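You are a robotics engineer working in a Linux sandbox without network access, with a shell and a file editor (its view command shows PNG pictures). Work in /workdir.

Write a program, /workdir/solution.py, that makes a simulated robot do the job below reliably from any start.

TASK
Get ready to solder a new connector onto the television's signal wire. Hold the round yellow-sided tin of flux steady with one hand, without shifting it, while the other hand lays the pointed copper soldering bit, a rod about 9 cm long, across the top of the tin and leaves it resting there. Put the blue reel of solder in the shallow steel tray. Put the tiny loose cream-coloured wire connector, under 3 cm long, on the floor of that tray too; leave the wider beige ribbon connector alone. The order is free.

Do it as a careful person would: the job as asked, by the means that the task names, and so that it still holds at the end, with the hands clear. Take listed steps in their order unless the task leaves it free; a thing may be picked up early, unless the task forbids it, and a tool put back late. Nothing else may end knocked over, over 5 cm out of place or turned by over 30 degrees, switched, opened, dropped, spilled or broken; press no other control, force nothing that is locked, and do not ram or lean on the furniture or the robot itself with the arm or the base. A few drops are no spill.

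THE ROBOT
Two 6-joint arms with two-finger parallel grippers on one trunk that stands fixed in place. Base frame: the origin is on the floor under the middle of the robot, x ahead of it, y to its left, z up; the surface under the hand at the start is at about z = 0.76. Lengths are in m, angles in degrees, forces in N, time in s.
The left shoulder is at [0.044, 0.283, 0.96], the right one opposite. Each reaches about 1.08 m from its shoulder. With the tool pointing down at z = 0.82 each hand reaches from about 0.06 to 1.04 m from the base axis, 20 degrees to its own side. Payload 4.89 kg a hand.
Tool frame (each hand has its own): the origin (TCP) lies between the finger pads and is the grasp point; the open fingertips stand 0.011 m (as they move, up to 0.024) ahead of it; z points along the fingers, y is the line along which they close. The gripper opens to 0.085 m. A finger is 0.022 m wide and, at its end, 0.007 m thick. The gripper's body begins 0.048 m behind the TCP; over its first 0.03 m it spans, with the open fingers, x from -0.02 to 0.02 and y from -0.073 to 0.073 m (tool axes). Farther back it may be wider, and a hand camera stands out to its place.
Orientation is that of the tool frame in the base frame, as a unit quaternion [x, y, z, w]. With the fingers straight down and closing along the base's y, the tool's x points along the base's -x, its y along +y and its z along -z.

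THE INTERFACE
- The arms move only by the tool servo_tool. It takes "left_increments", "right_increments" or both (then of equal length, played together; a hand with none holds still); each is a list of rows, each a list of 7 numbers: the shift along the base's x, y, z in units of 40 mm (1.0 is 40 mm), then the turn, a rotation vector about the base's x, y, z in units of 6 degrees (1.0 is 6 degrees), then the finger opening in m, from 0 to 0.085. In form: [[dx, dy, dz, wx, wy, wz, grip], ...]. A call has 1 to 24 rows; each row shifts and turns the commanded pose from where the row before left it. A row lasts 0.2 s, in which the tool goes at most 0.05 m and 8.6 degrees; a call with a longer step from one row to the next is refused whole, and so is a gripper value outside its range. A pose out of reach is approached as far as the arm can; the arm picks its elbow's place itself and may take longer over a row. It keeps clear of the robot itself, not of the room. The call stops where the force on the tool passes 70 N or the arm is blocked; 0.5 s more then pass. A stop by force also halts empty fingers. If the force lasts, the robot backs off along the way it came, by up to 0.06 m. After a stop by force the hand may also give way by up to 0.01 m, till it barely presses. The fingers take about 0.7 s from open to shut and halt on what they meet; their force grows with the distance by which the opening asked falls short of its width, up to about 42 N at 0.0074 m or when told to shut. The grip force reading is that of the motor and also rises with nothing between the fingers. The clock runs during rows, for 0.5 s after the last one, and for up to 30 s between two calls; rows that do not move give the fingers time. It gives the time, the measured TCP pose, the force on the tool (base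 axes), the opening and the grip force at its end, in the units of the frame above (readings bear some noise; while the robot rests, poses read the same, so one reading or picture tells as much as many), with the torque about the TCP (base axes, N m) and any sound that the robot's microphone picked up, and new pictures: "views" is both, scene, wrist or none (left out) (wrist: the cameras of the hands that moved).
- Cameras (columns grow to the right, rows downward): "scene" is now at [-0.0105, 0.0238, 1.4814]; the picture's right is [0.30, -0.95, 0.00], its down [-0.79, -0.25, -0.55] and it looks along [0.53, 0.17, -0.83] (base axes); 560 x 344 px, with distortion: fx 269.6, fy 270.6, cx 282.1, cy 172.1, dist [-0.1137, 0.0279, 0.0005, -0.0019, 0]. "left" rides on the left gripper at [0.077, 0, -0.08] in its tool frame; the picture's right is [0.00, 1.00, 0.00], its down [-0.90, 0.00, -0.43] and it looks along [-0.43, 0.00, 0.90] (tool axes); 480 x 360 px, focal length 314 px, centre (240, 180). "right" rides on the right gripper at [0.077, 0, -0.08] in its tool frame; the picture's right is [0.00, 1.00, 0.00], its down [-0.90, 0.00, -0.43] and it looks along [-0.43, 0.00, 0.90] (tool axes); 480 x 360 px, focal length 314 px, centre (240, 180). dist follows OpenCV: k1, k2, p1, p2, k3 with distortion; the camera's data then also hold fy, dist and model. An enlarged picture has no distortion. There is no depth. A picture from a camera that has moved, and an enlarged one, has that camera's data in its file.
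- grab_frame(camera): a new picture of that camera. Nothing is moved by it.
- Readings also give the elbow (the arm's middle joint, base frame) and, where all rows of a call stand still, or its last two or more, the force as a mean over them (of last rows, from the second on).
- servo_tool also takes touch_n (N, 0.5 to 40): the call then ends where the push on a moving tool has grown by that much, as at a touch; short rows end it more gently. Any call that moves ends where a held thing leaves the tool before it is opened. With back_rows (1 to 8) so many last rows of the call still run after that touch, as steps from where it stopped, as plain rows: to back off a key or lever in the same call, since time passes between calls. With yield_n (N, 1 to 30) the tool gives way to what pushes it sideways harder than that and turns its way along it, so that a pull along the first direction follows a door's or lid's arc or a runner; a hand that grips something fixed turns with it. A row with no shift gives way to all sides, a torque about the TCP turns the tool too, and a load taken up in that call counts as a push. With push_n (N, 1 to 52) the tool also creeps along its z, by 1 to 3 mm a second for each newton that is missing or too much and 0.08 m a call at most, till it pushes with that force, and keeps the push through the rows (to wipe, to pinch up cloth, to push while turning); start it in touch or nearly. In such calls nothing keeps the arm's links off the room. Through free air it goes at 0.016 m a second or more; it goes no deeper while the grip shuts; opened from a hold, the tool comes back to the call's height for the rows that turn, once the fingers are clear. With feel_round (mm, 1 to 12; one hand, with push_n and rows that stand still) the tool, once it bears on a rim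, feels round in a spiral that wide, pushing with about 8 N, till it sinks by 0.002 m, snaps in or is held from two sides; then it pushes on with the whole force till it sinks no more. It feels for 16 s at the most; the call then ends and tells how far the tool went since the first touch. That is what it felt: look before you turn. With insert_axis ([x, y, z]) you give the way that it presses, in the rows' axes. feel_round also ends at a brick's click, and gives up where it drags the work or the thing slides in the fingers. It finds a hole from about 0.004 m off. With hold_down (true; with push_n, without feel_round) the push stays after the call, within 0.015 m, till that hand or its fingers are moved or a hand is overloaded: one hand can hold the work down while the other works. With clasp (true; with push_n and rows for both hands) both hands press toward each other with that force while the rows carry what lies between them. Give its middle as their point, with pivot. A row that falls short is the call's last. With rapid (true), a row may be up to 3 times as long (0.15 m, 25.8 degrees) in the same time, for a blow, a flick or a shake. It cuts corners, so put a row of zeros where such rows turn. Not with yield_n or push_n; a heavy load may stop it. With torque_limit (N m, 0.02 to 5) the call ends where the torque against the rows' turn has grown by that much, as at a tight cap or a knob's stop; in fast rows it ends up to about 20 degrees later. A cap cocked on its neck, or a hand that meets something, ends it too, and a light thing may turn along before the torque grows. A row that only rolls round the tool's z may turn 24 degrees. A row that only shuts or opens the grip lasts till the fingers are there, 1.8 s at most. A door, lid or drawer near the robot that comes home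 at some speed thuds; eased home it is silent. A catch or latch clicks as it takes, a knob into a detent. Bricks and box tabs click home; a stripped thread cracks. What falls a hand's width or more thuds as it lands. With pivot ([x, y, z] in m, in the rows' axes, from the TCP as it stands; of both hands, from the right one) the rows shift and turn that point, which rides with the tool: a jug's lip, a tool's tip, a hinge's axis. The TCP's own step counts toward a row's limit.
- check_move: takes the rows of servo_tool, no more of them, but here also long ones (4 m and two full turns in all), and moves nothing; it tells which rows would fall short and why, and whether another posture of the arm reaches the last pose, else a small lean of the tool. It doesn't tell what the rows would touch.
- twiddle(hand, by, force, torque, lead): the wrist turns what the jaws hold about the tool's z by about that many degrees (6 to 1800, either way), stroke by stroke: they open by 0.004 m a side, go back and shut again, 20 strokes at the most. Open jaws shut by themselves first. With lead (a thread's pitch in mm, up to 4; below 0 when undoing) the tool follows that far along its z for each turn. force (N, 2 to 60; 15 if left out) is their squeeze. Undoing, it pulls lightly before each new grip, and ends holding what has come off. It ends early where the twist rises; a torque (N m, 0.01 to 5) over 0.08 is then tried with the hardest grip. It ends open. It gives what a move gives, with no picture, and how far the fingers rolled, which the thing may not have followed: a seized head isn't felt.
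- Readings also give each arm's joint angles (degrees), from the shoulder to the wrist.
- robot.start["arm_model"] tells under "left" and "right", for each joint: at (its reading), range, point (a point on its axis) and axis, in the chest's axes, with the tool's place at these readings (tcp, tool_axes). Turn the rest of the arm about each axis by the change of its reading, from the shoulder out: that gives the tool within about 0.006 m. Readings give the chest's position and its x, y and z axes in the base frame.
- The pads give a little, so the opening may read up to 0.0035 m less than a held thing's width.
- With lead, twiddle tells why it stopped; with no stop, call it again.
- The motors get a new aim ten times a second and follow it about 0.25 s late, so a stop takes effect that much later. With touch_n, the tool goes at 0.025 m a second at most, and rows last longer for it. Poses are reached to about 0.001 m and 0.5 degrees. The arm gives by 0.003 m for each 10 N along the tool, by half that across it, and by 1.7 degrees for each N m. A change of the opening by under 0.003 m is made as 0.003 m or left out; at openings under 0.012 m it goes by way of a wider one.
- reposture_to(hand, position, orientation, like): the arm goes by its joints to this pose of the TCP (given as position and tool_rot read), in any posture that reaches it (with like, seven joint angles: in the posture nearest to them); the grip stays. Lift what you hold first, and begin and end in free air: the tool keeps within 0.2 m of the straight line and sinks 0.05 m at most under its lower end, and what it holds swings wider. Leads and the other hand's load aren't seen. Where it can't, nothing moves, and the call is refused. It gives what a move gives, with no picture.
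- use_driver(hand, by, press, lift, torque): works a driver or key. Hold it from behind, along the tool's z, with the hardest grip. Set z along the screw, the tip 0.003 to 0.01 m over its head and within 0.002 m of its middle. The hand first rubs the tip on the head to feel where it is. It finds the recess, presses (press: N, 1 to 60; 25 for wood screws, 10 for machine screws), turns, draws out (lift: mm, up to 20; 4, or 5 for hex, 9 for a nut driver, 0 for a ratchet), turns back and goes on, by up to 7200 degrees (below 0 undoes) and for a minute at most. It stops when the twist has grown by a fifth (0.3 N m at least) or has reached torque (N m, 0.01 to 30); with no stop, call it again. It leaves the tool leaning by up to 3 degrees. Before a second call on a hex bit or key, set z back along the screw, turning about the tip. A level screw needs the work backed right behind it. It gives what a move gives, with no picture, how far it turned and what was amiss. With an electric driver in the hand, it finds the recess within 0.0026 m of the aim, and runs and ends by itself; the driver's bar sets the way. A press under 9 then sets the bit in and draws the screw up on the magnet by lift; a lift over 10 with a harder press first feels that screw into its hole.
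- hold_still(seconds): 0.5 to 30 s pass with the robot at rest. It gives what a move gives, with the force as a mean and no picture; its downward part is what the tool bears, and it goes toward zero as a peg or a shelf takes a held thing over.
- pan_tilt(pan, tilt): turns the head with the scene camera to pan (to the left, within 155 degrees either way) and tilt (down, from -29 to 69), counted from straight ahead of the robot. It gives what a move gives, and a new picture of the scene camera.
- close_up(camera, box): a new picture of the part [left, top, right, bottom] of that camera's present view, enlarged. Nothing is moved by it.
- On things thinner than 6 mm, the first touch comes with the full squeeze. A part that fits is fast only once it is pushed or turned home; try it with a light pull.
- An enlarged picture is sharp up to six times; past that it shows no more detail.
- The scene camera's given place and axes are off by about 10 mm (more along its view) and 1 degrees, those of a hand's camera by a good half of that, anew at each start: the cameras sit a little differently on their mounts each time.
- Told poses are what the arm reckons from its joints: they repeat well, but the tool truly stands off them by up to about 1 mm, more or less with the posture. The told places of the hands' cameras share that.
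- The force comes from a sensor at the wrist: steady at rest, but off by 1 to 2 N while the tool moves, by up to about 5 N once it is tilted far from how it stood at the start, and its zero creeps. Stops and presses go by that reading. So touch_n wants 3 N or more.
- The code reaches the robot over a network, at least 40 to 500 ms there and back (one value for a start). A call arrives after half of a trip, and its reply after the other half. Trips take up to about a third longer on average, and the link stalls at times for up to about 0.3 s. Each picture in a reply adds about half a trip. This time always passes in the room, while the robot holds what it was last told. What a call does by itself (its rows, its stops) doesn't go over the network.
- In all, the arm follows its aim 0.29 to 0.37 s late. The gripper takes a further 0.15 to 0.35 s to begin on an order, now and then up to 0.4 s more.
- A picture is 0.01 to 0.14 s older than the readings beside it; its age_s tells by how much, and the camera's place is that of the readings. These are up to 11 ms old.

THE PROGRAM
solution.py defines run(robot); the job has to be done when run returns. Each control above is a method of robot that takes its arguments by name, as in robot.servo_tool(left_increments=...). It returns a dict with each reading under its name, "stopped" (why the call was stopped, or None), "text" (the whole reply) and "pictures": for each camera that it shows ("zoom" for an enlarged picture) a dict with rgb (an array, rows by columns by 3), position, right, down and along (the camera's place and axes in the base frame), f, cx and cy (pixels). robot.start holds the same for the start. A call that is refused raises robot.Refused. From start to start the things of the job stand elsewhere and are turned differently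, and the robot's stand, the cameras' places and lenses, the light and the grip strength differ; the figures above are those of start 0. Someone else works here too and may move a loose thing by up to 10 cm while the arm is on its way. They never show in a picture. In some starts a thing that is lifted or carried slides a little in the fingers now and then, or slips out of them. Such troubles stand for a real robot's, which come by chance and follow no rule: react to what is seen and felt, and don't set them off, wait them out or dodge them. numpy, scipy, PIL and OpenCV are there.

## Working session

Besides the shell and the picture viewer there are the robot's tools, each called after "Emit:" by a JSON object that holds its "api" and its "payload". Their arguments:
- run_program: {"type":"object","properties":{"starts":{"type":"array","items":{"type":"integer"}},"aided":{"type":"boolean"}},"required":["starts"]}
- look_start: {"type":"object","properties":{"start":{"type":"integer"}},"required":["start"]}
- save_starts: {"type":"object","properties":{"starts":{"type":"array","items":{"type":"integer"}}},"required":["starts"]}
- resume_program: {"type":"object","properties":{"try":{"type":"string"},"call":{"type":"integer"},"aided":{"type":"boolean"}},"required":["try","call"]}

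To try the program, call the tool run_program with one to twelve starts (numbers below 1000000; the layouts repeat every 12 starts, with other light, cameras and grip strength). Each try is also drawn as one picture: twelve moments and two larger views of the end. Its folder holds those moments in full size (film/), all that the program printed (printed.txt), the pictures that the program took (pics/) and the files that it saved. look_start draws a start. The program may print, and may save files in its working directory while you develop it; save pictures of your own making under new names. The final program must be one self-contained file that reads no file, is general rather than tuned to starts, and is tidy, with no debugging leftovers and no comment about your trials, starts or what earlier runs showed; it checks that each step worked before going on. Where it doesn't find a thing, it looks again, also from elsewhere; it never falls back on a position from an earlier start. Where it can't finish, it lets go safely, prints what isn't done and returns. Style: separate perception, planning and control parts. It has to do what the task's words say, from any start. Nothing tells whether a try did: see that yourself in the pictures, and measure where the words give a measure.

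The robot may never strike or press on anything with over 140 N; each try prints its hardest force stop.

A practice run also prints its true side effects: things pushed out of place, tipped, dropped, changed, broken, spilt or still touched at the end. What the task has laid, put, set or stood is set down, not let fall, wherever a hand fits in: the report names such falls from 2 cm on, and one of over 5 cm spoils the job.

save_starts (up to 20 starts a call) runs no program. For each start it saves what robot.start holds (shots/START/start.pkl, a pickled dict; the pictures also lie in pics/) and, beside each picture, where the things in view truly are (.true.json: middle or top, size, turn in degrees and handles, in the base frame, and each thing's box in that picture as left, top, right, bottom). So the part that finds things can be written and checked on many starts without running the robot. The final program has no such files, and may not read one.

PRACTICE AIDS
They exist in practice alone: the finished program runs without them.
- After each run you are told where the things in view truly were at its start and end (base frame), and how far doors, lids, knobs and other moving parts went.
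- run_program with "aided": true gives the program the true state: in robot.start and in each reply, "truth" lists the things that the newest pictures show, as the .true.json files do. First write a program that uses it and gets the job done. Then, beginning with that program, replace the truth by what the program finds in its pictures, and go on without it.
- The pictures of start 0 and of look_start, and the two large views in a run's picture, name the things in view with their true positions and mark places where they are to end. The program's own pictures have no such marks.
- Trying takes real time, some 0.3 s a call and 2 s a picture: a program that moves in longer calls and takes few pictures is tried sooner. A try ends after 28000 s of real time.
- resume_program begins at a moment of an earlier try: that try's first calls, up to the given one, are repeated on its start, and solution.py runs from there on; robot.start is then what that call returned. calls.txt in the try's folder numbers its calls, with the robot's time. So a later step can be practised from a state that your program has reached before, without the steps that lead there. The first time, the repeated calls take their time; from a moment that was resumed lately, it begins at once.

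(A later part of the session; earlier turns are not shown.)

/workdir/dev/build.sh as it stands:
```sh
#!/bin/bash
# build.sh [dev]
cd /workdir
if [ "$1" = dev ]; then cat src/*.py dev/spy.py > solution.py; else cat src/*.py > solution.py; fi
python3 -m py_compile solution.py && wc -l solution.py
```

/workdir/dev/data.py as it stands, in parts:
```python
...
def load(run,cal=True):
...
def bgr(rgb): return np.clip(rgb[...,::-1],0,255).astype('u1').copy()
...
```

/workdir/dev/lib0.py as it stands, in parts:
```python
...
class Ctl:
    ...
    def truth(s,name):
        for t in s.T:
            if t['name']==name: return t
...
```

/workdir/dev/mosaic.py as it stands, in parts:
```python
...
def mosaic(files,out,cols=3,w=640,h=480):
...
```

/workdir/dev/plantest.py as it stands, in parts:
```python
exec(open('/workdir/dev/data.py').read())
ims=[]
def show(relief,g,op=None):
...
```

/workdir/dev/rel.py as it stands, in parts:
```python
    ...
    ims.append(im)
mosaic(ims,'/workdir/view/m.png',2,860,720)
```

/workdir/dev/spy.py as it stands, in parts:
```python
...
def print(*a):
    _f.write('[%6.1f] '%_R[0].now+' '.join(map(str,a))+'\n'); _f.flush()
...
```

```bash
cd /workdir && cat src/f_control.py src/g_job.py
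```

```text
# ======================================================================================
# Control: one hand and its camera
# ======================================================================================

class Hand:
    FAST, CARRYING, CREEPING = 0.04, 0.018, 0.004
    TURN_PER_ROW, ROWS_PER_CALL = 8.0, 24

    def __init__(self, robot, side, reading):
        """`reading` holds the robot's newest readings; both hands share it."""
        self.robot, self.side, self.reading = robot, side, reading
        self.opening = WIDE_OPEN
        self.mount = Mount()

    @property
    def rotation(self):
        return Rotation.from_quat(self.reading[self.side + "_tool_rot"])

    @property
    def pose(self):
        axes = self.rotation.as_matrix()
        return Pose(np.array(self.reading[self.side + "_position"]),
                    math.degrees(math.atan2(-axes[0, 1], axes[1, 1])), math.degrees(math.asin(-axes[2, 0])))

    @property
    def width(self):
        return self.reading[self.side + "_grip_width"]

    def _play(self, rows, **options):
        """Run the rows. Returns whether a touch that was asked for has ended them."""
        self.reading.update(self.robot.servo_tool(**{self.side + "_increments": rows}, **options))
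        stopped = self.reading["stopped"]
        if not stopped:
            return False
        if "left the tool" in stopped:
            raise Setback("the held thing slipped out of the fingers")
        if "touch_n" in options and "as much as was asked" in stopped:
            return True
        raise Setback(f"the {self.side} hand was stopped: {stopped}")

    def _rows(self, goals, step):
        start, rotation, rows = self.pose, self.rotation, []
        for goal in goals:
            turn = math.hypot(goal.yaw - start.yaw, goal.lean - start.lean)
            count = math.ceil(max(np.linalg.norm(goal.xyz - start.xyz) / step, turn / self.TURN_PER_ROW, 1))
            for share in np.arange(1, count + 1) / count:
                turned = start.toward(goal, share).rotation
                rows.append([*((goal.xyz - start.xyz) / count / 0.04),
                             *((turned * rotation.inv()).as_rotvec(degrees=True) / 6), self.opening])
                rotation = turned
            start = goal
        return [[float(value) for value in row] for row in rows]

    def move(self, *goals, step=FAST, opening=None):
        """Go through these poses in straight lines, `step` a row, and check the arrival."""
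        if opening is not None:
            self.opening = opening
        rows = self._rows(goals, step)
        for first in range(0, len(rows), self.ROWS_PER_CALL):
            self._play(rows[first:first + self.ROWS_PER_CALL])
        if np.linalg.norm(self.pose.xyz - goals[-1].xyz) > 0.006:
            raise Setback(f"the {self.side} hand fell short of its aim")

    def feel_to(self, goal, step=CREEPING):
        """Creep toward the pose until something is touched. Returns the distance that is left."""
        rows = self._rows([goal], step)
        for first in range(0, len(rows), self.ROWS_PER_CALL):
            if self._play(rows[first:first + self.ROWS_PER_CALL], touch_n=3.0):
                break
        return float(np.linalg.norm(self.pose.xyz - goal.xyz))

    def grip(self, opening):
        """Set the fingers, and return the width at which they stand then."""
        self.opening = float(np.clip(opening, 0.0, WIDE_OPEN))
        self._play([[0.0] * 6 + [self.opening]])
        return self.width

    def look(self, at=None, radius=0.0):
        """A picture of this hand's camera: all of its view, or the part around a point, enlarged."""
        if at is None:
            picture = self.robot.grab_frame(camera=self.side)["pictures"][self.side]
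        else:
            picture = self.robot.close_up(camera=self.side, box=self._box(at, radius))["pictures"]["zoom"]
        return View(picture, self.mount, self.pose, self.width)

    def _box(self, point, radius):
        lens = self.robot.start["pictures"][self.side]
        size = np.array(lens["rgb"].shape[1::-1])
        tilt = math.radians(CAMERA_TILT)
        x, y, z = self.pose.to_tool(point) - CAMERA_PLACE
        depth = max(z * math.cos(tilt) - x * math.sin(tilt), 0.03)
        middle = size / 2 + lens["f"] / depth * np.array([y, -x * math.cos(tilt) - z * math.sin(tilt)])
        half = size * np.clip(lens["f"] * radius / depth / size[1], 1 / 12, 1 / 2)
        middle = np.clip(middle, half, size - half)
        return [int(round(edge)) for edge in (*(middle - half), *(middle + half))]


# ======================================================================================
# The job
# ======================================================================================

def poses(*rows):
    return [Pose(np.array(row[:3]), *row[3:]) for row in rows]


LEFT_CLEAR, LEFT_REST, RIGHT_REST = poses((0.38, 0.28, 1.04), (0.33, 0.40, 1.06, -45), (0.56, -0.22, 1.02))
LEFT_SURVEY = poses((0.42, 0.20, 1.00, 0, 0), (0.43, 0.24, 1.00, -45, 0), (0.47, 0.15, 1.01, -85, -5))
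RIGHT_SURVEY = poses((0.48, -0.06, 1.02, 35, -10), (0.45, 0.06, 1.02, 0, -5), (0.55, 0.09, 1.02, 10, -10),
                     (0.62, 0.00, 1.02, 75, -5), (0.72, 0.04, 1.02, 15, 5), (0.81, -0.07, 1.02, -25, 5),
                     (0.78, -0.22, 1.02, 25, 5), (0.68, -0.17, 1.02, 0, 10), (0.65, -0.04, 1.02, -40, -15))
SURVEY_SHIFTS = np.array([[0, 0, 0], [-0.02, -0.03, -0.02], [-0.04, 0.01, 0.01], [0.0, -0.05, 0.02]])
TRAVEL_Z = 0.89
ATTEMPTS = 6


class Job:
    def __init__(self, robot):
        self.robot = robot
        reading = dict(robot.start)
        self.left, self.right = Hand(robot, "left", reading), Hand(robot, "right", reading)
        self.calibrated = False
        self.surveys = 0
        self.scene = None
        self.failed = []
        self.held = {}
        self.lost = {}

    # ---- looking -----------------------------------------------------------------------

    def survey(self):
        """Look the bench over with both hands' cameras, each time from somewhat other places."""
        shift = SURVEY_SHIFTS[self.surveys % len(SURVEY_SHIFTS)]
        self.surveys += 1
        views = []
        self.travel(self.right, RIGHT_REST, WIDE_OPEN)
        self.left.move(self.left.pose.raised_to(LEFT_CLEAR.xyz[2]), LEFT_CLEAR, opening=WIDE_OPEN)
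        for hand, stations, rest in ((self.left, LEFT_SURVEY, [LEFT_REST]), (self.right, RIGHT_SURVEY, [])):
            for station in stations:
                hand.move(station.shifted(shift))
                views.append(hand.look())
            for pose in rest:
                hand.move(pose)
        if not self.calibrated:
            self.calibrated = calibrate(views) >= 60
        if not self.calibrated:
            raise Setback("the cameras could not be calibrated")
        return Scene(views, self.lost)

    def recheck(self, hand, thing, slack=0.007):
        """Take a close look at a thing. Returns it as seen now, unless it has gone from its place."""
        shape = thing.shape
        view = hand.look(thing.foot + shape.height * UP, shape.margin + 0.012)
        seen = refine(thing, [view], slack + 0.003)
        print('  recheck', shape.name, view.number, ((seen.foot - thing.foot) * 1000).round(1), round(wrap(seen.yaw - thing.yaw), 1), round(seen.score, 2))
        if seen.score < shape.least_score or level_distance(seen.foot, thing.foot) > slack:
            raise Setback(f"the {shape.name} is not where it should be")
        return seen

    # ---- handling ----------------------------------------------------------------------

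    def travel(self, hand, goal, opening):
        """Go up, across and down with an empty hand."""
        if hand.pose.xyz[2] < TRAVEL_Z - 0.005:
            hand.move(hand.pose.raised_to(TRAVEL_Z))
        hand.move(goal.raised_to(TRAVEL_Z), goal, opening=opening)

    def take_hold(self, hand, grasp):
        """Come down on a thing, making sure that it is still there, and close on it."""
        name = grasp.thing.shape.name
        self.travel(hand, grasp.pose.shifted(HOVER * UP), grasp.opening)
        self.recheck(hand, grasp.thing)
        hand.move(grasp.pose.shifted(0.045 * UP))
        seen = self.recheck(hand, grasp.thing)
        across = heading(grasp.pose.yaw + 90)
        pose = grasp.pose.shifted(across * ((seen.foot - grasp.thing.foot) @ across))
        self.failed.append(grasp)
        hand.move(pose.shifted(0.042 * UP))
        short = hand.feel_to(pose)
        if short > 0.003:
            raise Setback(f"the fingers met something on their way down to the {name}")
        self.held[hand] = replace(grasp, pose=hand.pose)
        hand.grip(grasp.squeeze)
        print('  grip', name, 'short %.4f' % short, hand.width, hand.reading[hand.side + '_grasp_force'])
        if not (self.holds(hand) and -0.0075 < hand.width - grasp.width < 0.004):
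            raise Setback(f"the fingers missed the {name}")
        self.failed.pop()

    def holds(self, hand):
        """Whether something keeps the fingers from shutting as far as they were told."""
        return hand.width > self.held[hand].squeeze + 0.0015

    def carry(self, hand, *path):
        hand.move(*path, step=Hand.CARRYING)
        for other, grasp in self.held.items():
            if not self.holds(other):
                raise Setback(f"the {grasp.thing.shape.name} is no longer in the fingers")

    def set_down(self, hand, pose, overshoot=0.004):
        """Lower the held thing until it touches, and open the fingers."""
        left = hand.feel_to(pose.shifted(-overshoot * UP))
        print('  set down, above plan %.4f' % (left - overshoot), hand.width)
        self.let_go(hand)

    def let_go(self, hand):
        grasp = self.held.pop(hand)
        self.lost[grasp.thing.shape.name] = hand.pose.xyz
        hand.grip(grasp.opening if grasp.width > 0.05 else release_opening(grasp))

    def rise(self, hand):
        hand.move(hand.pose.shifted(0.04 * UP), step=0.012)

    def put_back(self, hand):
        """Return what the hand holds to where it was taken from."""
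        pose = self.held[hand].pose
        try:
            if self.holds(hand) and np.linalg.norm(hand.pose.xyz - pose.xyz) > 0.003:
                z = max(hand.pose.xyz[2], pose.xyz[2] + 0.042)
                hand.move(hand.pose.raised_to(z), pose.raised_to(z), step=Hand.CARRYING)
                hand.feel_to(pose.shifted(-0.004 * UP))
        finally:
            self.let_go(hand)

    def withdraw(self):
        """Put back whatever is still held, and lift both hands clear."""
        for hand in (self.left, self.right):
            for step in (self.put_back, self.rise) if hand in self.held else (self.rise,):
                try:
                    step(hand)
                except (Setback, self.robot.Refused) as trouble:
                    print(f"While withdrawing: {trouble}.")

    # ---- the chores ----------------------------------------------------------------------

    def stow(self, shape, grasps_of):
        """Bring a thing onto the tray's floor, and see that it is there."""
        thing, tray = self.scene[shape], self.scene[TRAY]
        if not lies_in(thing, tray):
            relief = self.scene.obstacles(thing)
            grasp, put = plan_stowing(grasps_of(thing), tray_spots(tray, thing.shape, relief), relief, self.failed)
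            path = plan_carry(relief, grasp, put, "right")
            self.take_hold(self.right, grasp)
            self.carry(self.right, *path)
            self.recheck(self.right, tray)
            self.set_down(self.right, put.pose)
            self.rise(self.right)
            thing = put.thing
        self.travel(self.right, viewpoint(thing, self.right.pose), WIDE_OPEN)
        self.scene.note(self.recheck(self.right, thing, slack=0.015))
        if not lies_in(self.scene[shape], self.recheck(self.right, tray, slack=0.015)):
            raise Setback(f"the {shape.name} is not in the tray")

    def stow_reel(self):
        self.stow(REEL, reel_grasps)

    def stow_connector(self):
        self.stow(CONNECTOR, connector_grasps)

    def lay_bit(self):
        """Pick the bit up with the left hand, hold the tin with the right, and lay the bit across it."""
        bit, tin = self.scene[BIT], self.scene[TIN]
        if not rests_across(bit, tin):
            grasp, put, hold = plan_laying(bit, tin, self.scene, self.failed)
            self.travel(self.right, RIGHT_REST, WIDE_OPEN)
            self.take_hold(self.left, grasp)
            away = -heading(put.pose.yaw)
            above = put.pose.shifted(0.013 * UP)
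            self.carry(self.left, self.left.pose.raised_to(above.xyz[2]), above.shifted(0.075 * away))
            self.take_hold(self.right, hold)
            self.carry(self.left, above)
            self.recheck(self.right, replace(put.thing, foot=put.thing.foot + 0.013 * UP), slack=0.02)
            self.set_down(self.left, put.pose, overshoot=0.0005)
            self.left.move(self.left.pose.shifted(0.012 * away + 0.025 * UP), step=0.008)
            self.left.move(self.left.pose.shifted(0.03 * away + 0.10 * UP))
            self.let_go(self.right)
            self.rise(self.right)
            self.left.move(LEFT_CLEAR, LEFT_REST)
            bit = put.thing
        self.travel(self.right, viewpoint(tin, self.right.pose), WIDE_OPEN)
        self.scene.note(self.recheck(self.right, bit, slack=0.02))
        if not rests_across(self.scene[BIT], self.recheck(self.right, tin, slack=0.012)):
            raise Setback("the bit does not rest across the tin")

    def attempt(self, chore):
        """Do a chore, looking the bench over anew after each setback. Returns whether it is done."""
        for _ in range(ATTEMPTS):
            try:
                self.scene = self.scene or self.survey()
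                chore()
                return True
            except (Setback, self.robot.Refused) as trouble:
                print(f"Setback: {trouble}.")
                self.scene = None
                self.withdraw()
        return False


def viewpoint(thing, pose):
    """A pose, turned about as this one, from which the camera looks down on the thing."""
    yaw = float(np.clip(pose.yaw, -45, 90))
    return Pose(at_height(thing.foot - 0.04 * heading(yaw) - [0.02, 0, 0], TRAVEL_Z), yaw, 10.0)


def lies_in(thing, tray):
    return thing.foot[2] < BENCH + TRAY_FLOOR + 0.003 and wall_gap(tray, thing.foot) > 0


def rests_across(bit, tin):
    along, across = bit.to_own(tin.foot)
    return bit.foot[2] > tin.foot[2] + TIN_HEIGHT / 2 and abs(along) < 0.018 and abs(across) < 0.016


def run(robot):
    job = Job(robot)
    chores = {"the reel of solder is not in the tray": job.stow_reel,
              "the connector is not in the tray": job.stow_connector,
              "the bit does not lie across the tin": job.lay_bit}
    undone = [lack for lack, chore in chores.items() if not job.attempt(chore)]
    print("Not done: " + "; ".join(undone) + "." if undone else "Done.")
```

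```bash
cd /workdir && dev/build.sh dev && cat dev/data.py && cat dev/mosaic.py
```

```text
1205 solution.py
import sys,glob,pickle,math,numpy as np,cv2,os,time
from scipy.spatial.transform import Rotation
ns={}
for f in sorted(glob.glob('/workdir/src/*.py')):
    exec(compile(open(f).read(),f,'exec'),globals())
def pose_of(v):
    e=Rotation.from_quat(v['quat']).as_matrix()
    return Pose(np.array(v['tcp']),math.degrees(math.atan2(-e[0,1],e[1,1])),math.degrees(math.asin(-e[2,0])))
def load(run,cal=True):
    raw=pickle.load(open(run+'/views.pkl','rb')); M={'left':Mount(),'right':Mount()}
    cf=run+'/mounts.pkl'
    if cal and os.path.exists(cf):
        for k,e in pickle.load(open(cf,'rb')).items(): M[k].error=e
    out=[]
    for v in raw:
        w=View(v['pic'],M[v['hand']],pose_of(v),v['width']); w.tag=v['tag']; w.hand=v['hand']; w.pose=pose_of(v); w.width=v['width']; w.zoom=v['zoom']
        w.truth={t['name']+(' top' if 'top' in t else ''):t for t in (v.get('truth') or [])}; out.append(w)
    return out,M
RUNS=sorted(glob.glob('/workdir/runs/00[67]_*'),key=lambda r:int(r.split('start')[1]))
def bgr(rgb): return np.clip(rgb[...,::-1],0,255).astype('u1').copy()
sys.path.insert(0,'/workdir/dev')
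from mosaic import mosaic
import sys,cv2,numpy as np
def mosaic(files,out,cols=3,w=640,h=480):
    ims=[]
    for f in files:
        im=cv2.imread(f) if isinstance(f,str) else f
        s=min(w/im.shape[1],h/im.shape[0]); im=cv2.resize(im,None,fx=s,fy=s,interpolation=cv2.INTER_CUBIC if s>1 else cv2.INTER_AREA)
        t=np.zeros((h,w,3),np.uint8); t[:im.shape[0],:im.shape[1]]=im[:h,:w]
        if isinstance(f,str): cv2.putText(t,'/'.join(f.split('/')[-3:]).replace('/pics','').replace('.png',''),(4,14),0,0.45,(0,255,255),1)
        ims.append(t)
    while len(ims)%cols: ims.append(np.zeros((h,w,3),np.uint8))
    cv2.imwrite(out,np.vstack([np.hstack(ims[i:i+cols]) for i in range(0,len(ims),cols)]))
if __name__=='__main__':
    mosaic(sys.argv[4:],sys.argv[1],int(sys.argv[2]),int(sys.argv[3]),int(sys.argv[3])*3//4)
```

Emit:
{"api": "run_program", "payload": {"starts": [13,14], "aided": true}}

```text
start 13: the program ran to its end; ended at 676 s after 330 calls; force stops 0; side effects: none; picture: runs/013_start13/film.png
truly, at the start (base frame, m): flux tin middle [0.487, 0.11, 0.769], turned -144.0 degrees; copper soldering bit middle [0.46, 0.218, 0.765], turned -90.0 degrees; solder reel middle [0.704, 0.063, 0.773], turned -100.0 degrees; parts tray top [0.86, -0.12, 0.763], turned -95.0 degrees; cream wire connector middle [0.416, 0.116, 0.763], turned 44.0 degrees; red slider middle [0.496, -0.145, 0.774], slid to -0.0 (shut 0.0, open 0.012); screw middle [0.556, -0.095, 0.762], turned 100.0 degrees; disc capacitor middle [0.545, -0.123, 0.762], turned -150.0 degrees; anode lead middle [0.683, 0.37, 0.897]; disc capacitor middle [0.528, -0.115, 0.762], turned 180.0 degrees; screw middle [0.52, -0.103, 0.762], turned 131.0 degrees; disc capacitor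 middle [0.562, -0.134, 0.762], turned -70.0 degrees; disc capacitor middle [0.529, -0.129, 0.762], turned 157.0 degrees; black jumper wire middle [0.542, -0.128, 0.761]; disc capacitor middle [0.506, -0.102, 0.762], turned -20.0 degrees; screw middle [0.589, -0.076, 0.762], turned 130.0 degrees
truly, at the end (base frame, m): flux tin middle [0.486, 0.11, 0.769], turned -145.0 degrees; copper soldering bit middle [0.499, 0.181, 0.765], turned -64.0 degrees; AV jack board middle [0.443, 0.038, 0.772], turned -7.0 degrees; resistor middle [0.506, 0.03, 0.761], turned 20.0 degrees; white signal wire middle [0.562, 0.139, 0.765]; pink high-voltage wire middle [0.597, 0.21, 0.766]; ribbon connector middle [0.591, 0.229, 0.769], turned -13.0 degrees; screw middle [0.5, -0.01, 0.762], turned -165.0 degrees; screw middle [0.552, 0.01, 0.762], turned -175.0 degrees; disc capacitor middle [0.527, -0.037, 0.762], turned -140.0 degrees; screw middle [0.503, -0.041, 0.762], turned 165.0 degrees; screw middle [0.564, -0.032, 0.762], turned 160.0 degrees; screw middle [0.587, -0.031, 0.762], turned -120.0 degrees; silver remote middle [0.434, 0.263, 0.661], turned -120.0 degrees; screw middle [0.522, -0.065, 0.762], turned -170.0 degrees; white phono plug middle [0.433, -0.063, 0.766], turned -14.0 degrees
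truly, parts that move: red slider slides from 0 (shut) to 12 (open) mm: -0 at the start, -0 to -0 on the way, -0 at the end; far socket switch turns from -10 (shut) to 10 (open) degrees: -10 at the start, -10 to -10 on the way, -10 at the end; middle socket switch turns from -10 (shut) to 10 (open) degrees: -10 at the start, -10 to -10 on the way, -10 at the end; tester switch turns from -10 (shut) to 10 (open) degrees: -10 at the start, -10 to -10 on the way, -10 at the end; black test button slides from 0 (shut) to 1 (open) mm: -0 at the start, -0 to -0 on the way, -0 at the end; sprung battery contact slides from 0 (shut) to 4 (open) mm: -0 at the start, -0 to -0 on the way, -0 at the end; bench drawer slides from 0 (shut) to 330 (open) mm: 216 at the start, 216 to 216 on the way, 216 at the end; orange mute key slides from 0 (shut) to 1 (open) mm: -0 at the start, -0 to -0 on the way, -0 at the end

start 14: the program ran to its end; ended at 677 s after 370 calls; force stops 0; side effects: none; picture: runs/013_start14/film.png
truly, at the start (base frame, m): flux tin middle [0.481, 0.026, 0.77], turned -14.0 degrees; copper soldering bit middle [0.46, 0.118, 0.765], turned -90.0 degrees; solder reel middle [0.673, -0.029, 0.773], turned 104.0 degrees; parts tray top [0.86, -0.22, 0.763], turned -95.0 degrees; cream wire connector middle [0.596, -0.006, 0.763], turned 90.0 degrees; anode lead middle [0.683, 0.27, 0.897]; neck board harness middle [0.566, 0.292, 0.874]; yoke harness middle [0.652, 0.317, 0.867]; TV main board middle [0.647, 0.244, 0.807], turned -57.0 degrees; opened television middle [0.644, 0.358, 0.926], turned -57.0 degrees; iron rest middle [0.73, -0.335, 0.782], turned -2.0 degrees; ribbon connector middle [0.591, 0.129, 0.769], turned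 -13.0 degrees; AV line tester middle [0.7, -0.22, 0.777], turned -86.0 degrees; tester switch middle [0.687, -0.185, 0.795], turned to -10.0 degrees (shut -10.0, open 10.0); pink high-voltage wire middle [0.597, 0.11, 0.766]; heat sink middle [0.566, -0.326, 0.775], turned -40.0 degrees
truly, at the end (base frame, m): flux tin middle [0.482, 0.026, 0.77], turned -18.0 degrees; copper soldering bit middle [0.46, 0.12, 0.765], turned -89.0 degrees; white signal wire middle [0.562, 0.039, 0.765]; AV jack board middle [0.443, -0.062, 0.772], turned -7.0 degrees; ribbon connector middle [0.591, 0.129, 0.769], turned -13.0 degrees; pink high-voltage wire middle [0.597, 0.11, 0.766]; silver remote middle [0.434, 0.163, 0.661], turned -120.0 degrees; AA battery middle [0.372, 0.172, 0.674], turned -113.0 degrees; wire joiner middle [0.414, 0.2, 0.658], turned -70.0 degrees; neck board harness middle [0.566, 0.292, 0.874]; AA battery middle [0.358, 0.178, 0.674], turned -113.0 degrees; scrap circuit board middle [0.395, 0.153, 0.649], turned -94.0 degrees; bench drawer middle [0.394, 0.055, 0.662], slid to 0.216 (shut 0.0, open 0.33); grey remote middle [0.348, 0.136, 0.674], turned -113.0 degrees; film capacitor middle [0.386, 0.03, 0.659], turned -27.0 degrees; capacitor middle [0.405, 0.227, 0.651], turned -69.0 degrees
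truly, parts that move: tester switch turns from -10 (shut) to 10 (open) degrees: -10 at the start, -10 to -10 on the way, -10 at the end; middle socket switch turns from -10 (shut) to 10 (open) degrees: -10 at the start, -10 to -10 on the way, -10 at the end; far socket switch turns from -10 (shut) to 10 (open) degrees: -10 at the start, -10 to -10 on the way, -10 at the end; near socket switch turns from -10 (shut) to 10 (open) degrees: -10 at the start, -10 to -10 on the way, -10 at the end; black test button slides from 0 (shut) to 1 (open) mm: -0 at the start, -0 to -0 on the way, -0 at the end; sprung battery contact slides from 0 (shut) to 4 (open) mm: -0 at the start, -0 to -0 on the way, -0 at the end; red slider slides from 0 (shut) to 12 (open) mm: -0 at the start, -0 to -0 on the way, -0 at the end; bench drawer slides from 0 (shut) to 330 (open) mm: 216 at the start, 216 to 216 on the way, 216 at the end
```

```bash
cd /workdir && cat runs/013_start13/log.txt; echo; cat runs/013_start14/log.txt
```

```text
[  37.5]   find tray [ 0.8602 -0.1217  0.76  ] 85 0.65
[  37.5]   find tin of flux [0.487  0.1097 0.76  ] 0 0.58
[  37.5]   find reel of solder [0.7062 0.0765 0.76  ] 0 0.68
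[  37.5]   tail -101.0 3.94 0.32
[  37.5]   find cream connector [0.4157 0.1155 0.76  ] 45 0.47
[  37.5]   find copper bit [0.4596 0.2183 0.76  ] -90 0.69
[  37.5]   plan cost 0.21 pick 0.15 spot 0.00 yaw -30 -> -24 lean 0 opening 0.054 at [ 0.861 -0.116  0.763] 265
[  37.5]   carry z 0.801 length 0.27
[  70.1]   recheck reel of solder 12 [-0.3  0.2  0. ] 0.0 0.69
[  72.0]   recheck reel of solder 13 [-0.5  0.2  0. ] 0.0 0.71
[  79.2]   grip reel of solder short 0.0004 0.0368 39.9
[  84.3]   recheck tray 14 [-0.3  0.6  0. ] -0.7 0.58
[  88.0]   set down, above plan 0.0042 0.0364
[  94.2]   recheck reel of solder 15 [ 1.1 -0.5  0. ] 0.0 0.7
[  94.2]   recheck tray 16 [-0.2  0.7  0. ] 0.0 0.65
[  94.2]   plan cost 1.69 pick 0.00 spot 0.45 yaw 45 -> 70 lean 0 opening 0.022 at [ 0.845 -0.157  0.763] 430
[  94.2]   carry z 0.801 length 0.63
[ 101.8]   recheck cream connector 17 [ 0.1 -0.2  0. ] 0.0 0.59
[ 103.7]   recheck cream connector 18 [ 0.3 -0.5  0. ] 0.0 0.57
[ 110.4]   grip cream connector short 0.0005 0.0092 18.0
[ 120.7]   recheck tray 19 [ 1.2 -1.1  0. ] 0.0 0.67
[ 124.5]   set down, above plan 0.0016 0.0088
[ 131.3]   recheck cream connector 20 [1.1 1.2 0. ] 0.0 0.58
[ 131.3]   recheck tray 21 [ 0.6 -0.8  0. ] 0.0 0.71
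[ 131.3]   lay costs [0.05, 0.65, 9.14, 9.74] 0.09 yaws -90 -90 90
[ 138.2]   recheck copper bit 22 [0.2 0.7 0. ] 0.0 0.73
[ 140.2]   recheck copper bit 23 [0.2 1.3 0. ] 0.0 0.71
[ 146.8]   grip copper bit short 0.0006 0.01 39.8
[ 148.8] STOP call 69 stopped in row 5 (left hand): the held thing left the tool; the commanded pose is now the measured one
[ 148.8] Setback: the held thing slipped out of the fingers.
[ 193.3]   find tray [ 0.8602 -0.1218  0.76  ] 85 0.65
[ 193.3]   find tin of flux [0.4868 0.1097 0.76  ] 0 0.59
[ 193.3]   find reel of solder [ 0.8619 -0.1161  0.763 ] 0 0.68
[ 193.3]   tail -94.0 0.99 0.2
[ 193.3]   find cream connector [ 0.8462 -0.1559  0.763 ] 71 0.3
[ 193.3]   find copper bit [0.4841 0.2028 0.76  ] -91 0.68
[ 193.3]   lay costs [0.05, 0.65, 9.04, 9.64] 0.09 yaws -91 -90 90
[ 223.8]   recheck copper bit 36 [-0.   0.5  0. ] 0.0 0.73
[ 225.8]   recheck copper bit 37 [0.2 1.1 0. ] 0.0 0.71
[ 232.5]   grip copper bit short 0.0008 0.01 40.2
[ 237.6]   recheck tin of flux 38 [ 0.7 -1.1  0. ] 0.0 0.66
[ 239.5]   recheck tin of flux 39 [ 0.9 -1.5  0. ] 0.0 0.65
[ 245.9]   grip tin of flux short 0.0007 0.0552 19.5
[ 247.8]   recheck copper bit 40 [ 0.7 -6.5  0. ] -0.9 0.37
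[ 247.8] Setback: the copper bit is not where it should be.
[ 303.6]   find tray [ 0.8604 -0.1217  0.76  ] 85 0.62
[ 303.6]   find tin of flux [0.4869 0.1095 0.76  ] 0 0.6
[ 303.6]   find reel of solder [ 0.862  -0.1162  0.763 ] 0 0.67
[ 303.6]   tail -93.0 0.64 0.19
[ 303.6]   find cream connector [ 0.8465 -0.1562  0.763 ] 71 0.24
[ 303.6]   find cream connector [ 0.8455 -0.1555  0.764 ] 71 0.26
[ 303.6]   find copper bit [0.4849 0.2016 0.76  ] -92 0.67
[ 303.6]   lay costs [0.05, 0.65, 8.95, 9.55] 0.09 yaws -92 -90 90
[ 327.2]   recheck copper bit 53 [0.  1.2 0. ] 0.0 0.74
[ 329.1]   recheck copper bit 54 [0.2 2.2 0. ] 0.0 0.71
[ 335.8]   grip copper bit short 0.0004 0.01 39.6
[ 340.9]   recheck tin of flux 55 [ 0.5 -0.7  0. ] 0.0 0.66
[ 342.7]   recheck tin of flux 56 [ 0.5 -1.5  0. ] 0.0 0.65
[ 349.9]   grip tin of flux short 0.0020 0.0552 19.8
[ 351.9]   recheck copper bit 57 [ 1.2 -8.5  0. ] 0.9 0.32
[ 351.9] Setback: the copper bit is not where it should be.
[ 408.1]   find tray [ 0.8605 -0.1221  0.76  ] 85 0.64
[ 408.1]   find tin of flux [0.4855 0.1097 0.76  ] 0 0.6
[ 408.1]   find reel of solder [ 0.8621 -0.1163  0.763 ] 0 0.68
[ 408.1]   tail -94.0 1.0 0.38
[ 408.1]   find cream connector [ 0.8461 -0.1559  0.763 ] 71 0.28
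[ 408.1]   find copper bit [0.4853 0.2028 0.76  ] -91 0.68
[ 408.1]   lay costs [0.05, 0.65, 9.04, 9.64] 0.09 yaws -91 -90 90
[ 428.8]   recheck copper bit 70 [0.4 0.1 0. ] 0.0 0.73
[ 430.8]   recheck copper bit 71 [0.2 0.9 0. ] 0.0 0.71
[ 437.2]   grip copper bit short 0.0006 0.01 39.4
[ 442.4]   recheck tin of flux 72 [ 0.5 -1.   0. ] 0.0 0.66
[ 444.2]   recheck tin of flux 73 [ 0.6 -1.5  0. ] 0.0 0.67
[ 451.2]   grip tin of flux short 0.0008 0.0556 19.4
[ 453.1]   recheck copper bit 74 [ 1.1 -4.5  0. ] 0.9 0.35
[ 453.1] Setback: the copper bit is not where it should be.
[ 455.9] STOP call 222 stopped in row 7 (left hand): the held thing left the tool; the commanded pose is now the measured one
[ 457.5] While withdrawing: the held thing slipped out of the fingers.
[ 504.9]   find tray [ 0.8602 -0.1219  0.76  ] 85 0.64
[ 504.9]   find tin of flux [0.4855 0.1096 0.76  ] 0 0.59
[ 504.9]   find reel of solder [ 0.8618 -0.1164  0.763 ] 0 0.69
[ 504.9]   tail -94.0 0.88 0.19
[ 504.9]   find cream connector [ 0.8464 -0.1564  0.763 ] 71 0.27
[ 504.9]   find copper bit [0.5006 0.1815 0.76  ] -65 0.7
[ 504.9]   lay costs [0.18, 0.78, 18.76, 18.49] 0.09 yaws -65 -90 90
[ 533.4]   recheck copper bit 87 [0.1 1.3 0. ] 0.0 0.73
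[ 535.5]   recheck copper bit 88 [-0.3  1.6  0. ] 0.0 0.71
[ 542.0]   grip copper bit short 0.0004 0.01 39.7
[ 547.7]   recheck tin of flux 89 [ 0.6 -0.9  0. ] 0.0 0.66
[ 549.6]   recheck tin of flux 90 [ 0.7 -1.5  0. ] 0.0 0.66
[ 556.0]   grip tin of flux short 0.0005 0.0552 19.3
[ 557.9]   recheck copper bit 91 [ 0.  -3.5  0. ] 0.9 0.36
[ 557.9] Setback: the copper bit is not where it should be.
[ 613.3]   find tray [ 0.8603 -0.1218  0.76  ] 85 0.65
[ 613.3]   find tin of flux [0.4856 0.1093 0.76  ] 0 0.6
[ 613.3]   find reel of solder [ 0.862  -0.1161  0.763 ] 0 0.68
[ 613.3]   tail -94.0 0.92 0.25
[ 613.3]   find cream connector [ 0.8464 -0.1559  0.763 ] 71 0.28
[ 613.3]   find copper bit [0.4996 0.1806 0.76  ] -65 0.69
[ 613.3]   lay costs [0.2, 0.8, 19.97, 19.49] 0.09 yaws -65 -90 90
[ 638.5]   recheck copper bit 104 [-0.8  2.1  0. ] 0.0 0.72
[ 640.5]   recheck copper bit 105 [-1.1  2.6  0. ] 0.0 0.71
[ 647.0]   grip copper bit short 0.0007 0.0104 40.0
[ 652.7]   recheck tin of flux 106 [ 0.6 -0.5  0. ] 0.0 0.66
[ 654.6]   recheck tin of flux 107 [ 0.5 -1.5  0. ] 0.0 0.66
[ 661.1]   grip tin of flux short 0.0005 0.0552 19.1
[ 663.1]   recheck copper bit 108 [ 1.  -2.5  0. ] 0.9 0.37
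[ 663.1] Setback: the copper bit is not where it should be.
[ 675.8] Not done: the bit does not lie across the tin.
[ 675.8] END real 533 s, calls 330, pictures 109

[  29.4]   find tray [ 0.8578 -0.2194  0.76  ] 85 0.69
[  29.4]   find tin of flux [0.4813 0.0273 0.76  ] 0 0.59
[  29.4]   find reel of solder [ 0.6769 -0.0426  0.76  ] 0 0.68
[  29.4]   tail 105.0 2.7 0.49
[  29.4]   find cream connector [ 0.5961 -0.0055  0.76  ] 90 0.46
[  29.4]   find copper bit [0.4608 0.1187 0.76  ] -90 0.66
[  29.4]   plan cost 2.16 pick 2.07 spot 0.00 yaw 22 -> 2 lean 22 opening 0.054 at [ 0.857 -0.225  0.763] 85
[  29.4]   carry z 0.801 length 0.27
[  62.4]   recheck reel of solder 12 [-0.5 -0.2  0. ] 0.0 0.73
[  63.6]   recheck reel of solder 13 [-1.1 -0.3  0. ] 0.0 0.76
[  69.0]   grip reel of solder short 0.0003 0.0392 20.9
[  70.3] STOP call 35 stopped in row 4 (right hand): the held thing left the tool; the commanded pose is now the measured one
[  70.3] Setback: the held thing slipped out of the fingers.
[ 105.8]   find tray [ 0.8581 -0.2195  0.76  ] 85 0.69
[ 105.8]   find tin of flux [0.4812 0.027  0.76  ] 0 0.58
[ 105.8]   find reel of solder [ 0.6766 -0.0427  0.76  ] 0 0.69
[ 105.8]   tail 99.0 4.97 0.66
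[ 105.8]   find cream connector [ 0.5961 -0.0056  0.76  ] 90 0.5
[ 105.8]   find copper bit [0.4607 0.1185 0.76  ] -90 0.65
[ 105.8]   plan cost 2.99 pick 2.34 spot 0.04 yaw 135 -> 136 lean 22 opening 0.054 at [ 0.864 -0.226  0.763] 100
[ 105.8]   carry z 0.801 length 0.27
[ 139.1]   recheck reel of solder 26 [ 0.6 -0.3  0. ] 0.0 0.73
[ 140.2]   recheck reel of solder 27 [ 1.4 -0.9  0. ] 0.0 0.76
[ 145.6]   grip reel of solder short 0.0009 0.0392 21.4
[ 150.5]   recheck tray 28 [ 4.5 -2.4  0. ] 0.0 0.59
[ 153.6]   set down, above plan 0.0015 0.0384
[ 159.6]   recheck reel of solder 29 [1.  0.2 0. ] 0.0 0.76
[ 159.6]   recheck tray 30 [ 0.5 -2.6  0. ] 0.7 0.73
[ 159.6]   plan cost 1.87 pick 0.09 spot 0.60 yaw 90 -> 70 lean 0 opening 0.022 at [ 0.873 -0.185  0.763] 430
[ 159.6]   carry z 0.801 length 0.35
[ 166.8]   recheck cream connector 31 [ 0.4 -1.2  0. ] 0.0 0.6
[ 168.1]   recheck cream connector 32 [ 0.  -0.7  0. ] 0.0 0.61
[ 173.3]   grip cream connector short 0.0008 0.0092 15.0
[ 179.7]   recheck tray 33 [ 0.3 -2.   0. ] 0.0 0.71
[ 182.8]   set down, above plan 0.0011 0.0087
[ 188.6]   recheck cream connector 34 [1.2 4.7 0. ] 0.0 0.49
[ 188.6]   recheck tray 35 [-0.1 -2.3  0. ] 0.0 0.75
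[ 188.6]   lay costs [0.05, 0.65, 9.14, 9.74] 0.09 yaws -90 -90 90
[ 194.6]   recheck copper bit 36 [-0.5 -0.4  0. ] 0.9 0.71
[ 195.8]   recheck copper bit 37 [-0.6 -0.2  0. ] 0.9 0.7
[ 201.3]   grip copper bit short 0.0005 0.0101 20.7
[ 206.0]   recheck tin of flux 38 [-0.2 -1.9  0. ] 0.0 0.64
[ 207.2]   recheck tin of flux 39 [ 0.2 -2.5  0. ] 0.0 0.64
[ 212.4]   grip tin of flux short 0.0004 0.0549 12.3
[ 214.1]   recheck copper bit 40 [-0.1 -7.5  0. ] -0.9 0.36
[ 214.1] Setback: the copper bit is not where it should be.
[ 258.8]   find tray [ 0.8569 -0.2191  0.76  ] 85 0.67
[ 258.8]   find tin of flux [0.481  0.0273 0.76  ] 0 0.55
[ 258.8]   find reel of solder [ 0.864  -0.2266  0.763 ] 0 0.56
[ 258.8]   tail 103.0 0.79 0.58
[ 258.8]   find cream connector [ 0.4348 -0.2675  0.76  ] 157 0.22
[ 258.8]   find cream connector [ 0.8717 -0.1842  0.764 ] 69 0.15
[ 258.8]   find cream connector [ 0.8835 -0.1686  0.76  ] 170 0.23
[ 258.8]   find copper bit [0.4605 0.1188 0.76  ] -91 0.63
[ 258.8]   lay costs [0.05, 0.65, 9.04, 9.64] 0.09 yaws -91 -90 90
[ 284.5]   recheck copper bit 53 [-0.2 -0.8  0. ] 0.9 0.73
[ 285.8]   recheck copper bit 54 [-0.  -0.6  0. ] 0.9 0.71
[ 291.2]   grip copper bit short 0.0008 0.0101 20.8
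[ 295.9]   recheck tin of flux 55 [ 0.5 -1.9  0. ] 0.0 0.63
[ 297.1]   recheck tin of flux 56 [ 0.6 -3.5  0. ] 0.0 0.64
[ 302.3]   grip tin of flux short 0.0008 0.0549 11.7
[ 304.0]   recheck copper bit 57 [ 0.  -8.5  0. ] 0.0 0.33
[ 304.0] Setback: the copper bit is not where it should be.
[ 349.1]   find tray [ 0.8577 -0.2203  0.76  ] 85 0.69
[ 349.1]   find tin of flux [0.4822 0.027  0.76  ] 0 0.56
[ 349.1]   find reel of solder [ 0.8646 -0.2265  0.763 ] 0 0.59
[ 349.1]   tail 105.0 1.26 0.51
[ 349.1]   find cream connector [ 0.4354 -0.2681  0.76  ] 157 0.19
[ 349.1]   find cream connector [ 0.8727 -0.1846  0.764 ] 69 0.16
[ 349.1]   find cream connector [ 0.8149 -0.2533  0.776 ] 84 0.2
[ 349.1]   find copper bit [0.4611 0.1185 0.76  ] -91 0.64
[ 349.1]   lay costs [0.05, 0.65, 9.04, 9.64] 0.09 yaws -91 -90 90
[ 377.0]   recheck copper bit 70 [-0.6 -1.1  0. ] 0.9 0.72
[ 378.4]   recheck copper bit 71 [-0.7 -0.2  0. ] 0.9 0.71
[ 383.8]   grip copper bit short 0.0007 0.0101 20.9
[ 385.2] STOP call 212 stopped in row 4 (left hand): the held thing left the tool; the commanded pose is now the measured one
[ 385.2] Setback: the held thing slipped out of the fingers.
[ 419.7]   find tray [ 0.8579 -0.2194  0.76  ] 85 0.7
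[ 419.7]   find tin of flux [0.4819 0.0275 0.76  ] 0 0.57
[ 419.7]   find reel of solder [ 0.8646 -0.2266  0.763 ] 0 0.58
[ 419.7]   tail 104.0 1.1 0.62
[ 419.7]   find cream connector [ 0.8732 -0.1843  0.763 ] 69 0.23
[ 419.7]   find cream connector [ 0.8725 -0.1841  0.764 ] 69 0.22
[ 419.7]   find cream connector [ 0.8847 -0.1685  0.76  ] 170 0.22
[ 419.7]   find copper bit [0.4604 0.1224 0.76  ] -89 0.65
[ 419.7]   lay costs [0.04, 0.64, 9.06, 9.66] 0.09 yaws -89 -90 90
[ 445.9]   recheck copper bit 84 [-0.6 -1.1  0. ] 0.9 0.72
[ 447.2]   recheck copper bit 85 [-0.7 -0.   0. ] 0.9 0.7
[ 452.5]   grip copper bit short 0.0004 0.0101 20.8
[ 457.2]   recheck tin of flux 86 [ 0.1 -2.4  0. ] 0.0 0.64
[ 458.4]   recheck tin of flux 87 [ 0.4 -3.5  0. ] 0.0 0.62
[ 464.2]   grip tin of flux short 0.0011 0.0549 11.9
[ 465.9]   recheck copper bit 88 [  0.6 -14.5   0. ] 0.0 0.36
[ 465.9] Setback: the copper bit is not where it should be.
[ 511.4]   find tray [ 0.858  -0.2197  0.76  ] 85 0.68
[ 511.4]   find tin of flux [0.482  0.0272 0.76  ] 0 0.59
[ 511.4]   find reel of solder [ 0.8649 -0.227   0.763 ] 0 0.57
[ 511.4]   tail 104.0 1.14 0.64
[ 511.4]   find cream connector [ 0.4349 -0.268   0.76  ] 157 0.23
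[ 511.4]   find cream connector [ 0.8743 -0.181   0.764 ] 69 0.17
[ 511.4]   find cream connector [ 0.8847 -0.1688  0.76  ] 168 0.24
[ 511.4]   find copper bit [0.4603 0.1216 0.76  ] -89 0.66
[ 511.4]   lay costs [0.04, 0.64, 9.06, 9.66] 0.09 yaws -89 -90 90
[ 546.2]   recheck copper bit 101 [-0.3 -0.8  0. ] 0.9 0.72
[ 547.7]   recheck copper bit 102 [-0.7  0.   0. ] 0.9 0.7
[ 553.3]   grip copper bit short 0.0010 0.0104 20.4
[ 558.0]   recheck tin of flux 103 [ 0.1 -2.2  0. ] 0.0 0.64
[ 559.2]   recheck tin of flux 104 [ 0.2 -2.5  0. ] 0.0 0.65
[ 565.0]   grip tin of flux short 0.0004 0.0549 12.1
[ 566.7]   recheck copper bit 105 [ 0.7 -4.5  0. ] 0.9 0.32
[ 566.7] Setback: the copper bit is not where it should be.
[ 613.6]   find tray [ 0.8578 -0.219   0.76  ] 85 0.68
[ 613.6]   find tin of flux [0.4816 0.0273 0.76  ] 0 0.57
[ 613.6]   find reel of solder [ 0.865  -0.2267  0.763 ] 0 0.56
[ 613.6]   tail 105.0 0.96 0.51
[ 613.6]   find cream connector [ 0.4337 -0.2668  0.76  ] 159 0.23
[ 613.6]   find cream connector [ 0.874  -0.1806  0.764 ] 69 0.13
[ 613.6]   find cream connector [ 0.8841 -0.1684  0.76  ] 174 0.22
[ 613.6]   find copper bit [0.4599 0.1211 0.76  ] -89 0.62
[ 613.6]   lay costs [0.04, 0.64, 9.06, 9.66] 0.09 yaws -89 -90 90
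[ 645.9]   recheck copper bit 118 [-0.4 -1.6  0. ] 0.9 0.71
[ 647.2]   recheck copper bit 119 [-0.4 -0.8  0. ] 0.9 0.7
[ 652.5]   grip copper bit short 0.0007 0.0101 21.1
[ 657.3]   recheck tin of flux 120 [ 0.6 -2.1  0. ] 0.0 0.63
[ 658.5]   recheck tin of flux 121 [ 0.7 -2.5  0. ] 0.0 0.61
[ 664.4]   grip tin of flux short 0.0011 0.0549 12.1
[ 666.1]   recheck copper bit 122 [ 0.5 -7.5  0. ] -0.9 0.32
[ 666.1] Setback: the copper bit is not where it should be.
[ 677.1] Not done: the bit does not lie across the tin.
[ 677.1] END real 580 s, calls 370, pictures 123
```

```bash
cd /workdir && cat > dev/show.py <<'EOF'
import sys
exec(open('/workdir/dev/data.py').read())
# show.py run:n,n,n run:n ... [cols]
ims=[]; cols=3
for a in sys.argv[1:]:
    if ':' not in a: cols=int(a); continue
    r,ns=a.split(':'); r=glob.glob('/workdir/runs/'+r)[0]
    raw=pickle.load(open(r+'/views.pkl','rb'))
    for n in ns.split(','):
        v=raw[int(n)]; im=bgr(v['pic']['rgb']); s=480/im.shape[1]; im=cv2.resize(im,None,fx=s,fy=s,interpolation=cv2.INTER_AREA)
        cv2.putText(im,'%s #%s t=%.0f'%(r.split('/')[-1],n,v['time']),(4,14),0,0.45,(0,255,255),1); ims.append(im)
mosaic(ims,'/workdir/view/m.png',cols,480,360)
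EOF
python3 dev/show.py 013_start13:38,39,40,57 013_start14:13,27,40,88 4
```

```text
(no output)
```

View /workdir/view/m.png

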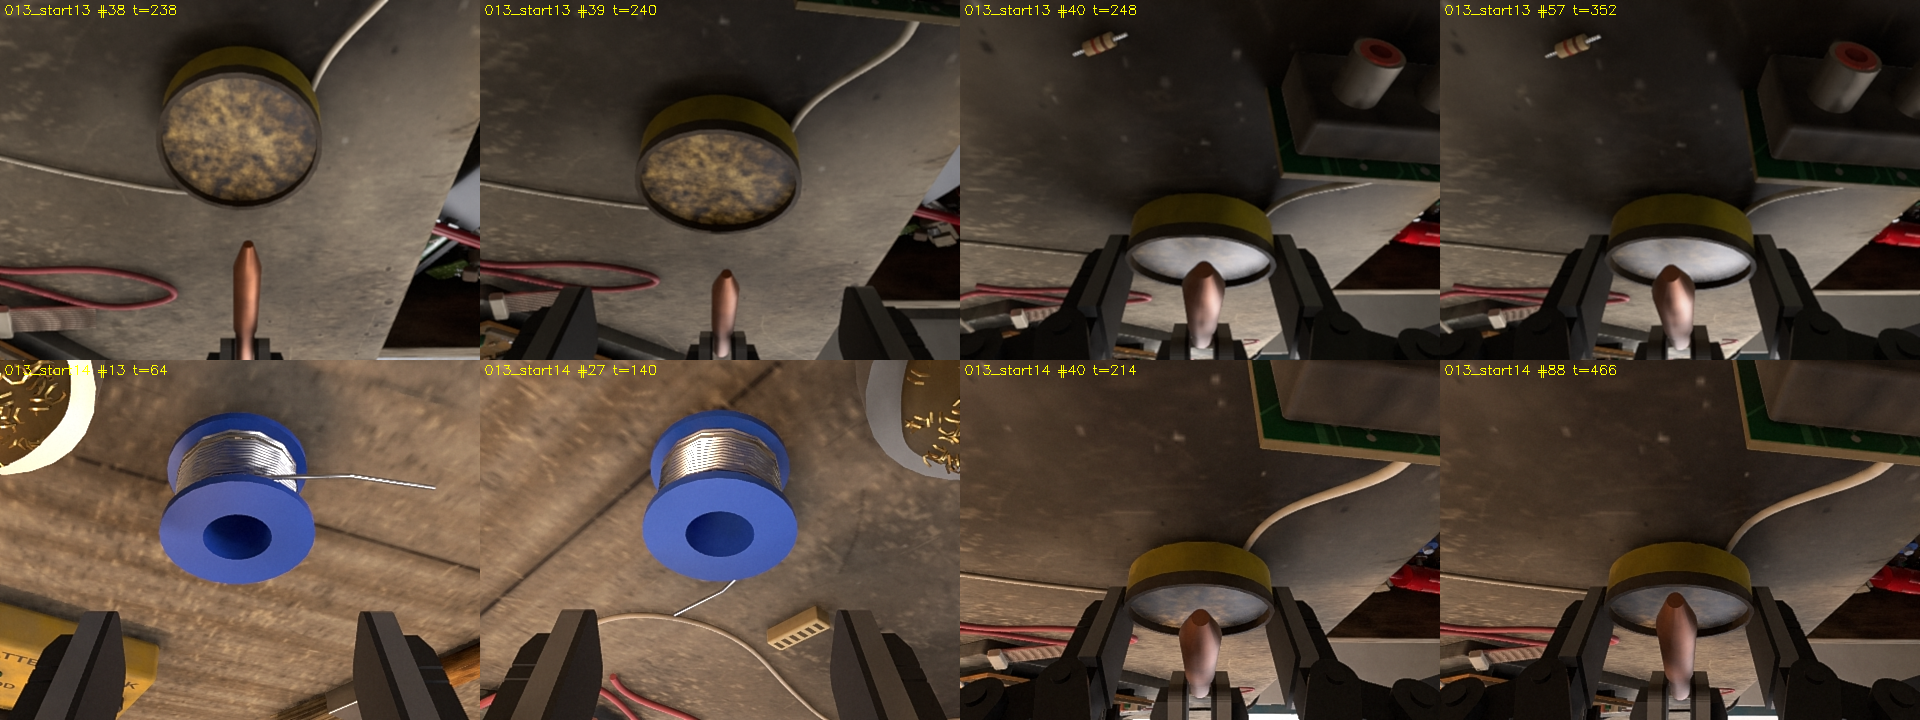

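```bash
cd /workdir && cat > /tmp/t.py <<'EOF'
exec(open('/workdir/dev/data.py').read())
for r in ('013_start13','013_start14'):
    V,M=load('/workdir/runs/'+r)
    for i,v in enumerate(V):
        if v.zoom and 'lay_bit' in v.tag and v.hand=='right':
            t=v.truth.get('copper soldering bit'); tin=v.truth.get('flux tin')
            print(r,i,v.tag,t and {k:t[k] for k in t if k not in('name','box','boxes')}, tin and tin['middle'])
EOF
python3 /tmp/t.py | cut -c1-330
```

```text
Traceback (most recent call last):
  File "/tmp/t.py", line 7, in <module>
    print(r,i,v.tag,t and {k:t[k] for k in t if k not in('name','box','boxes')}, tin and tin['middle'])
                                                                                         ~~~^^^^^^^^^^
KeyError: 'middle'
```

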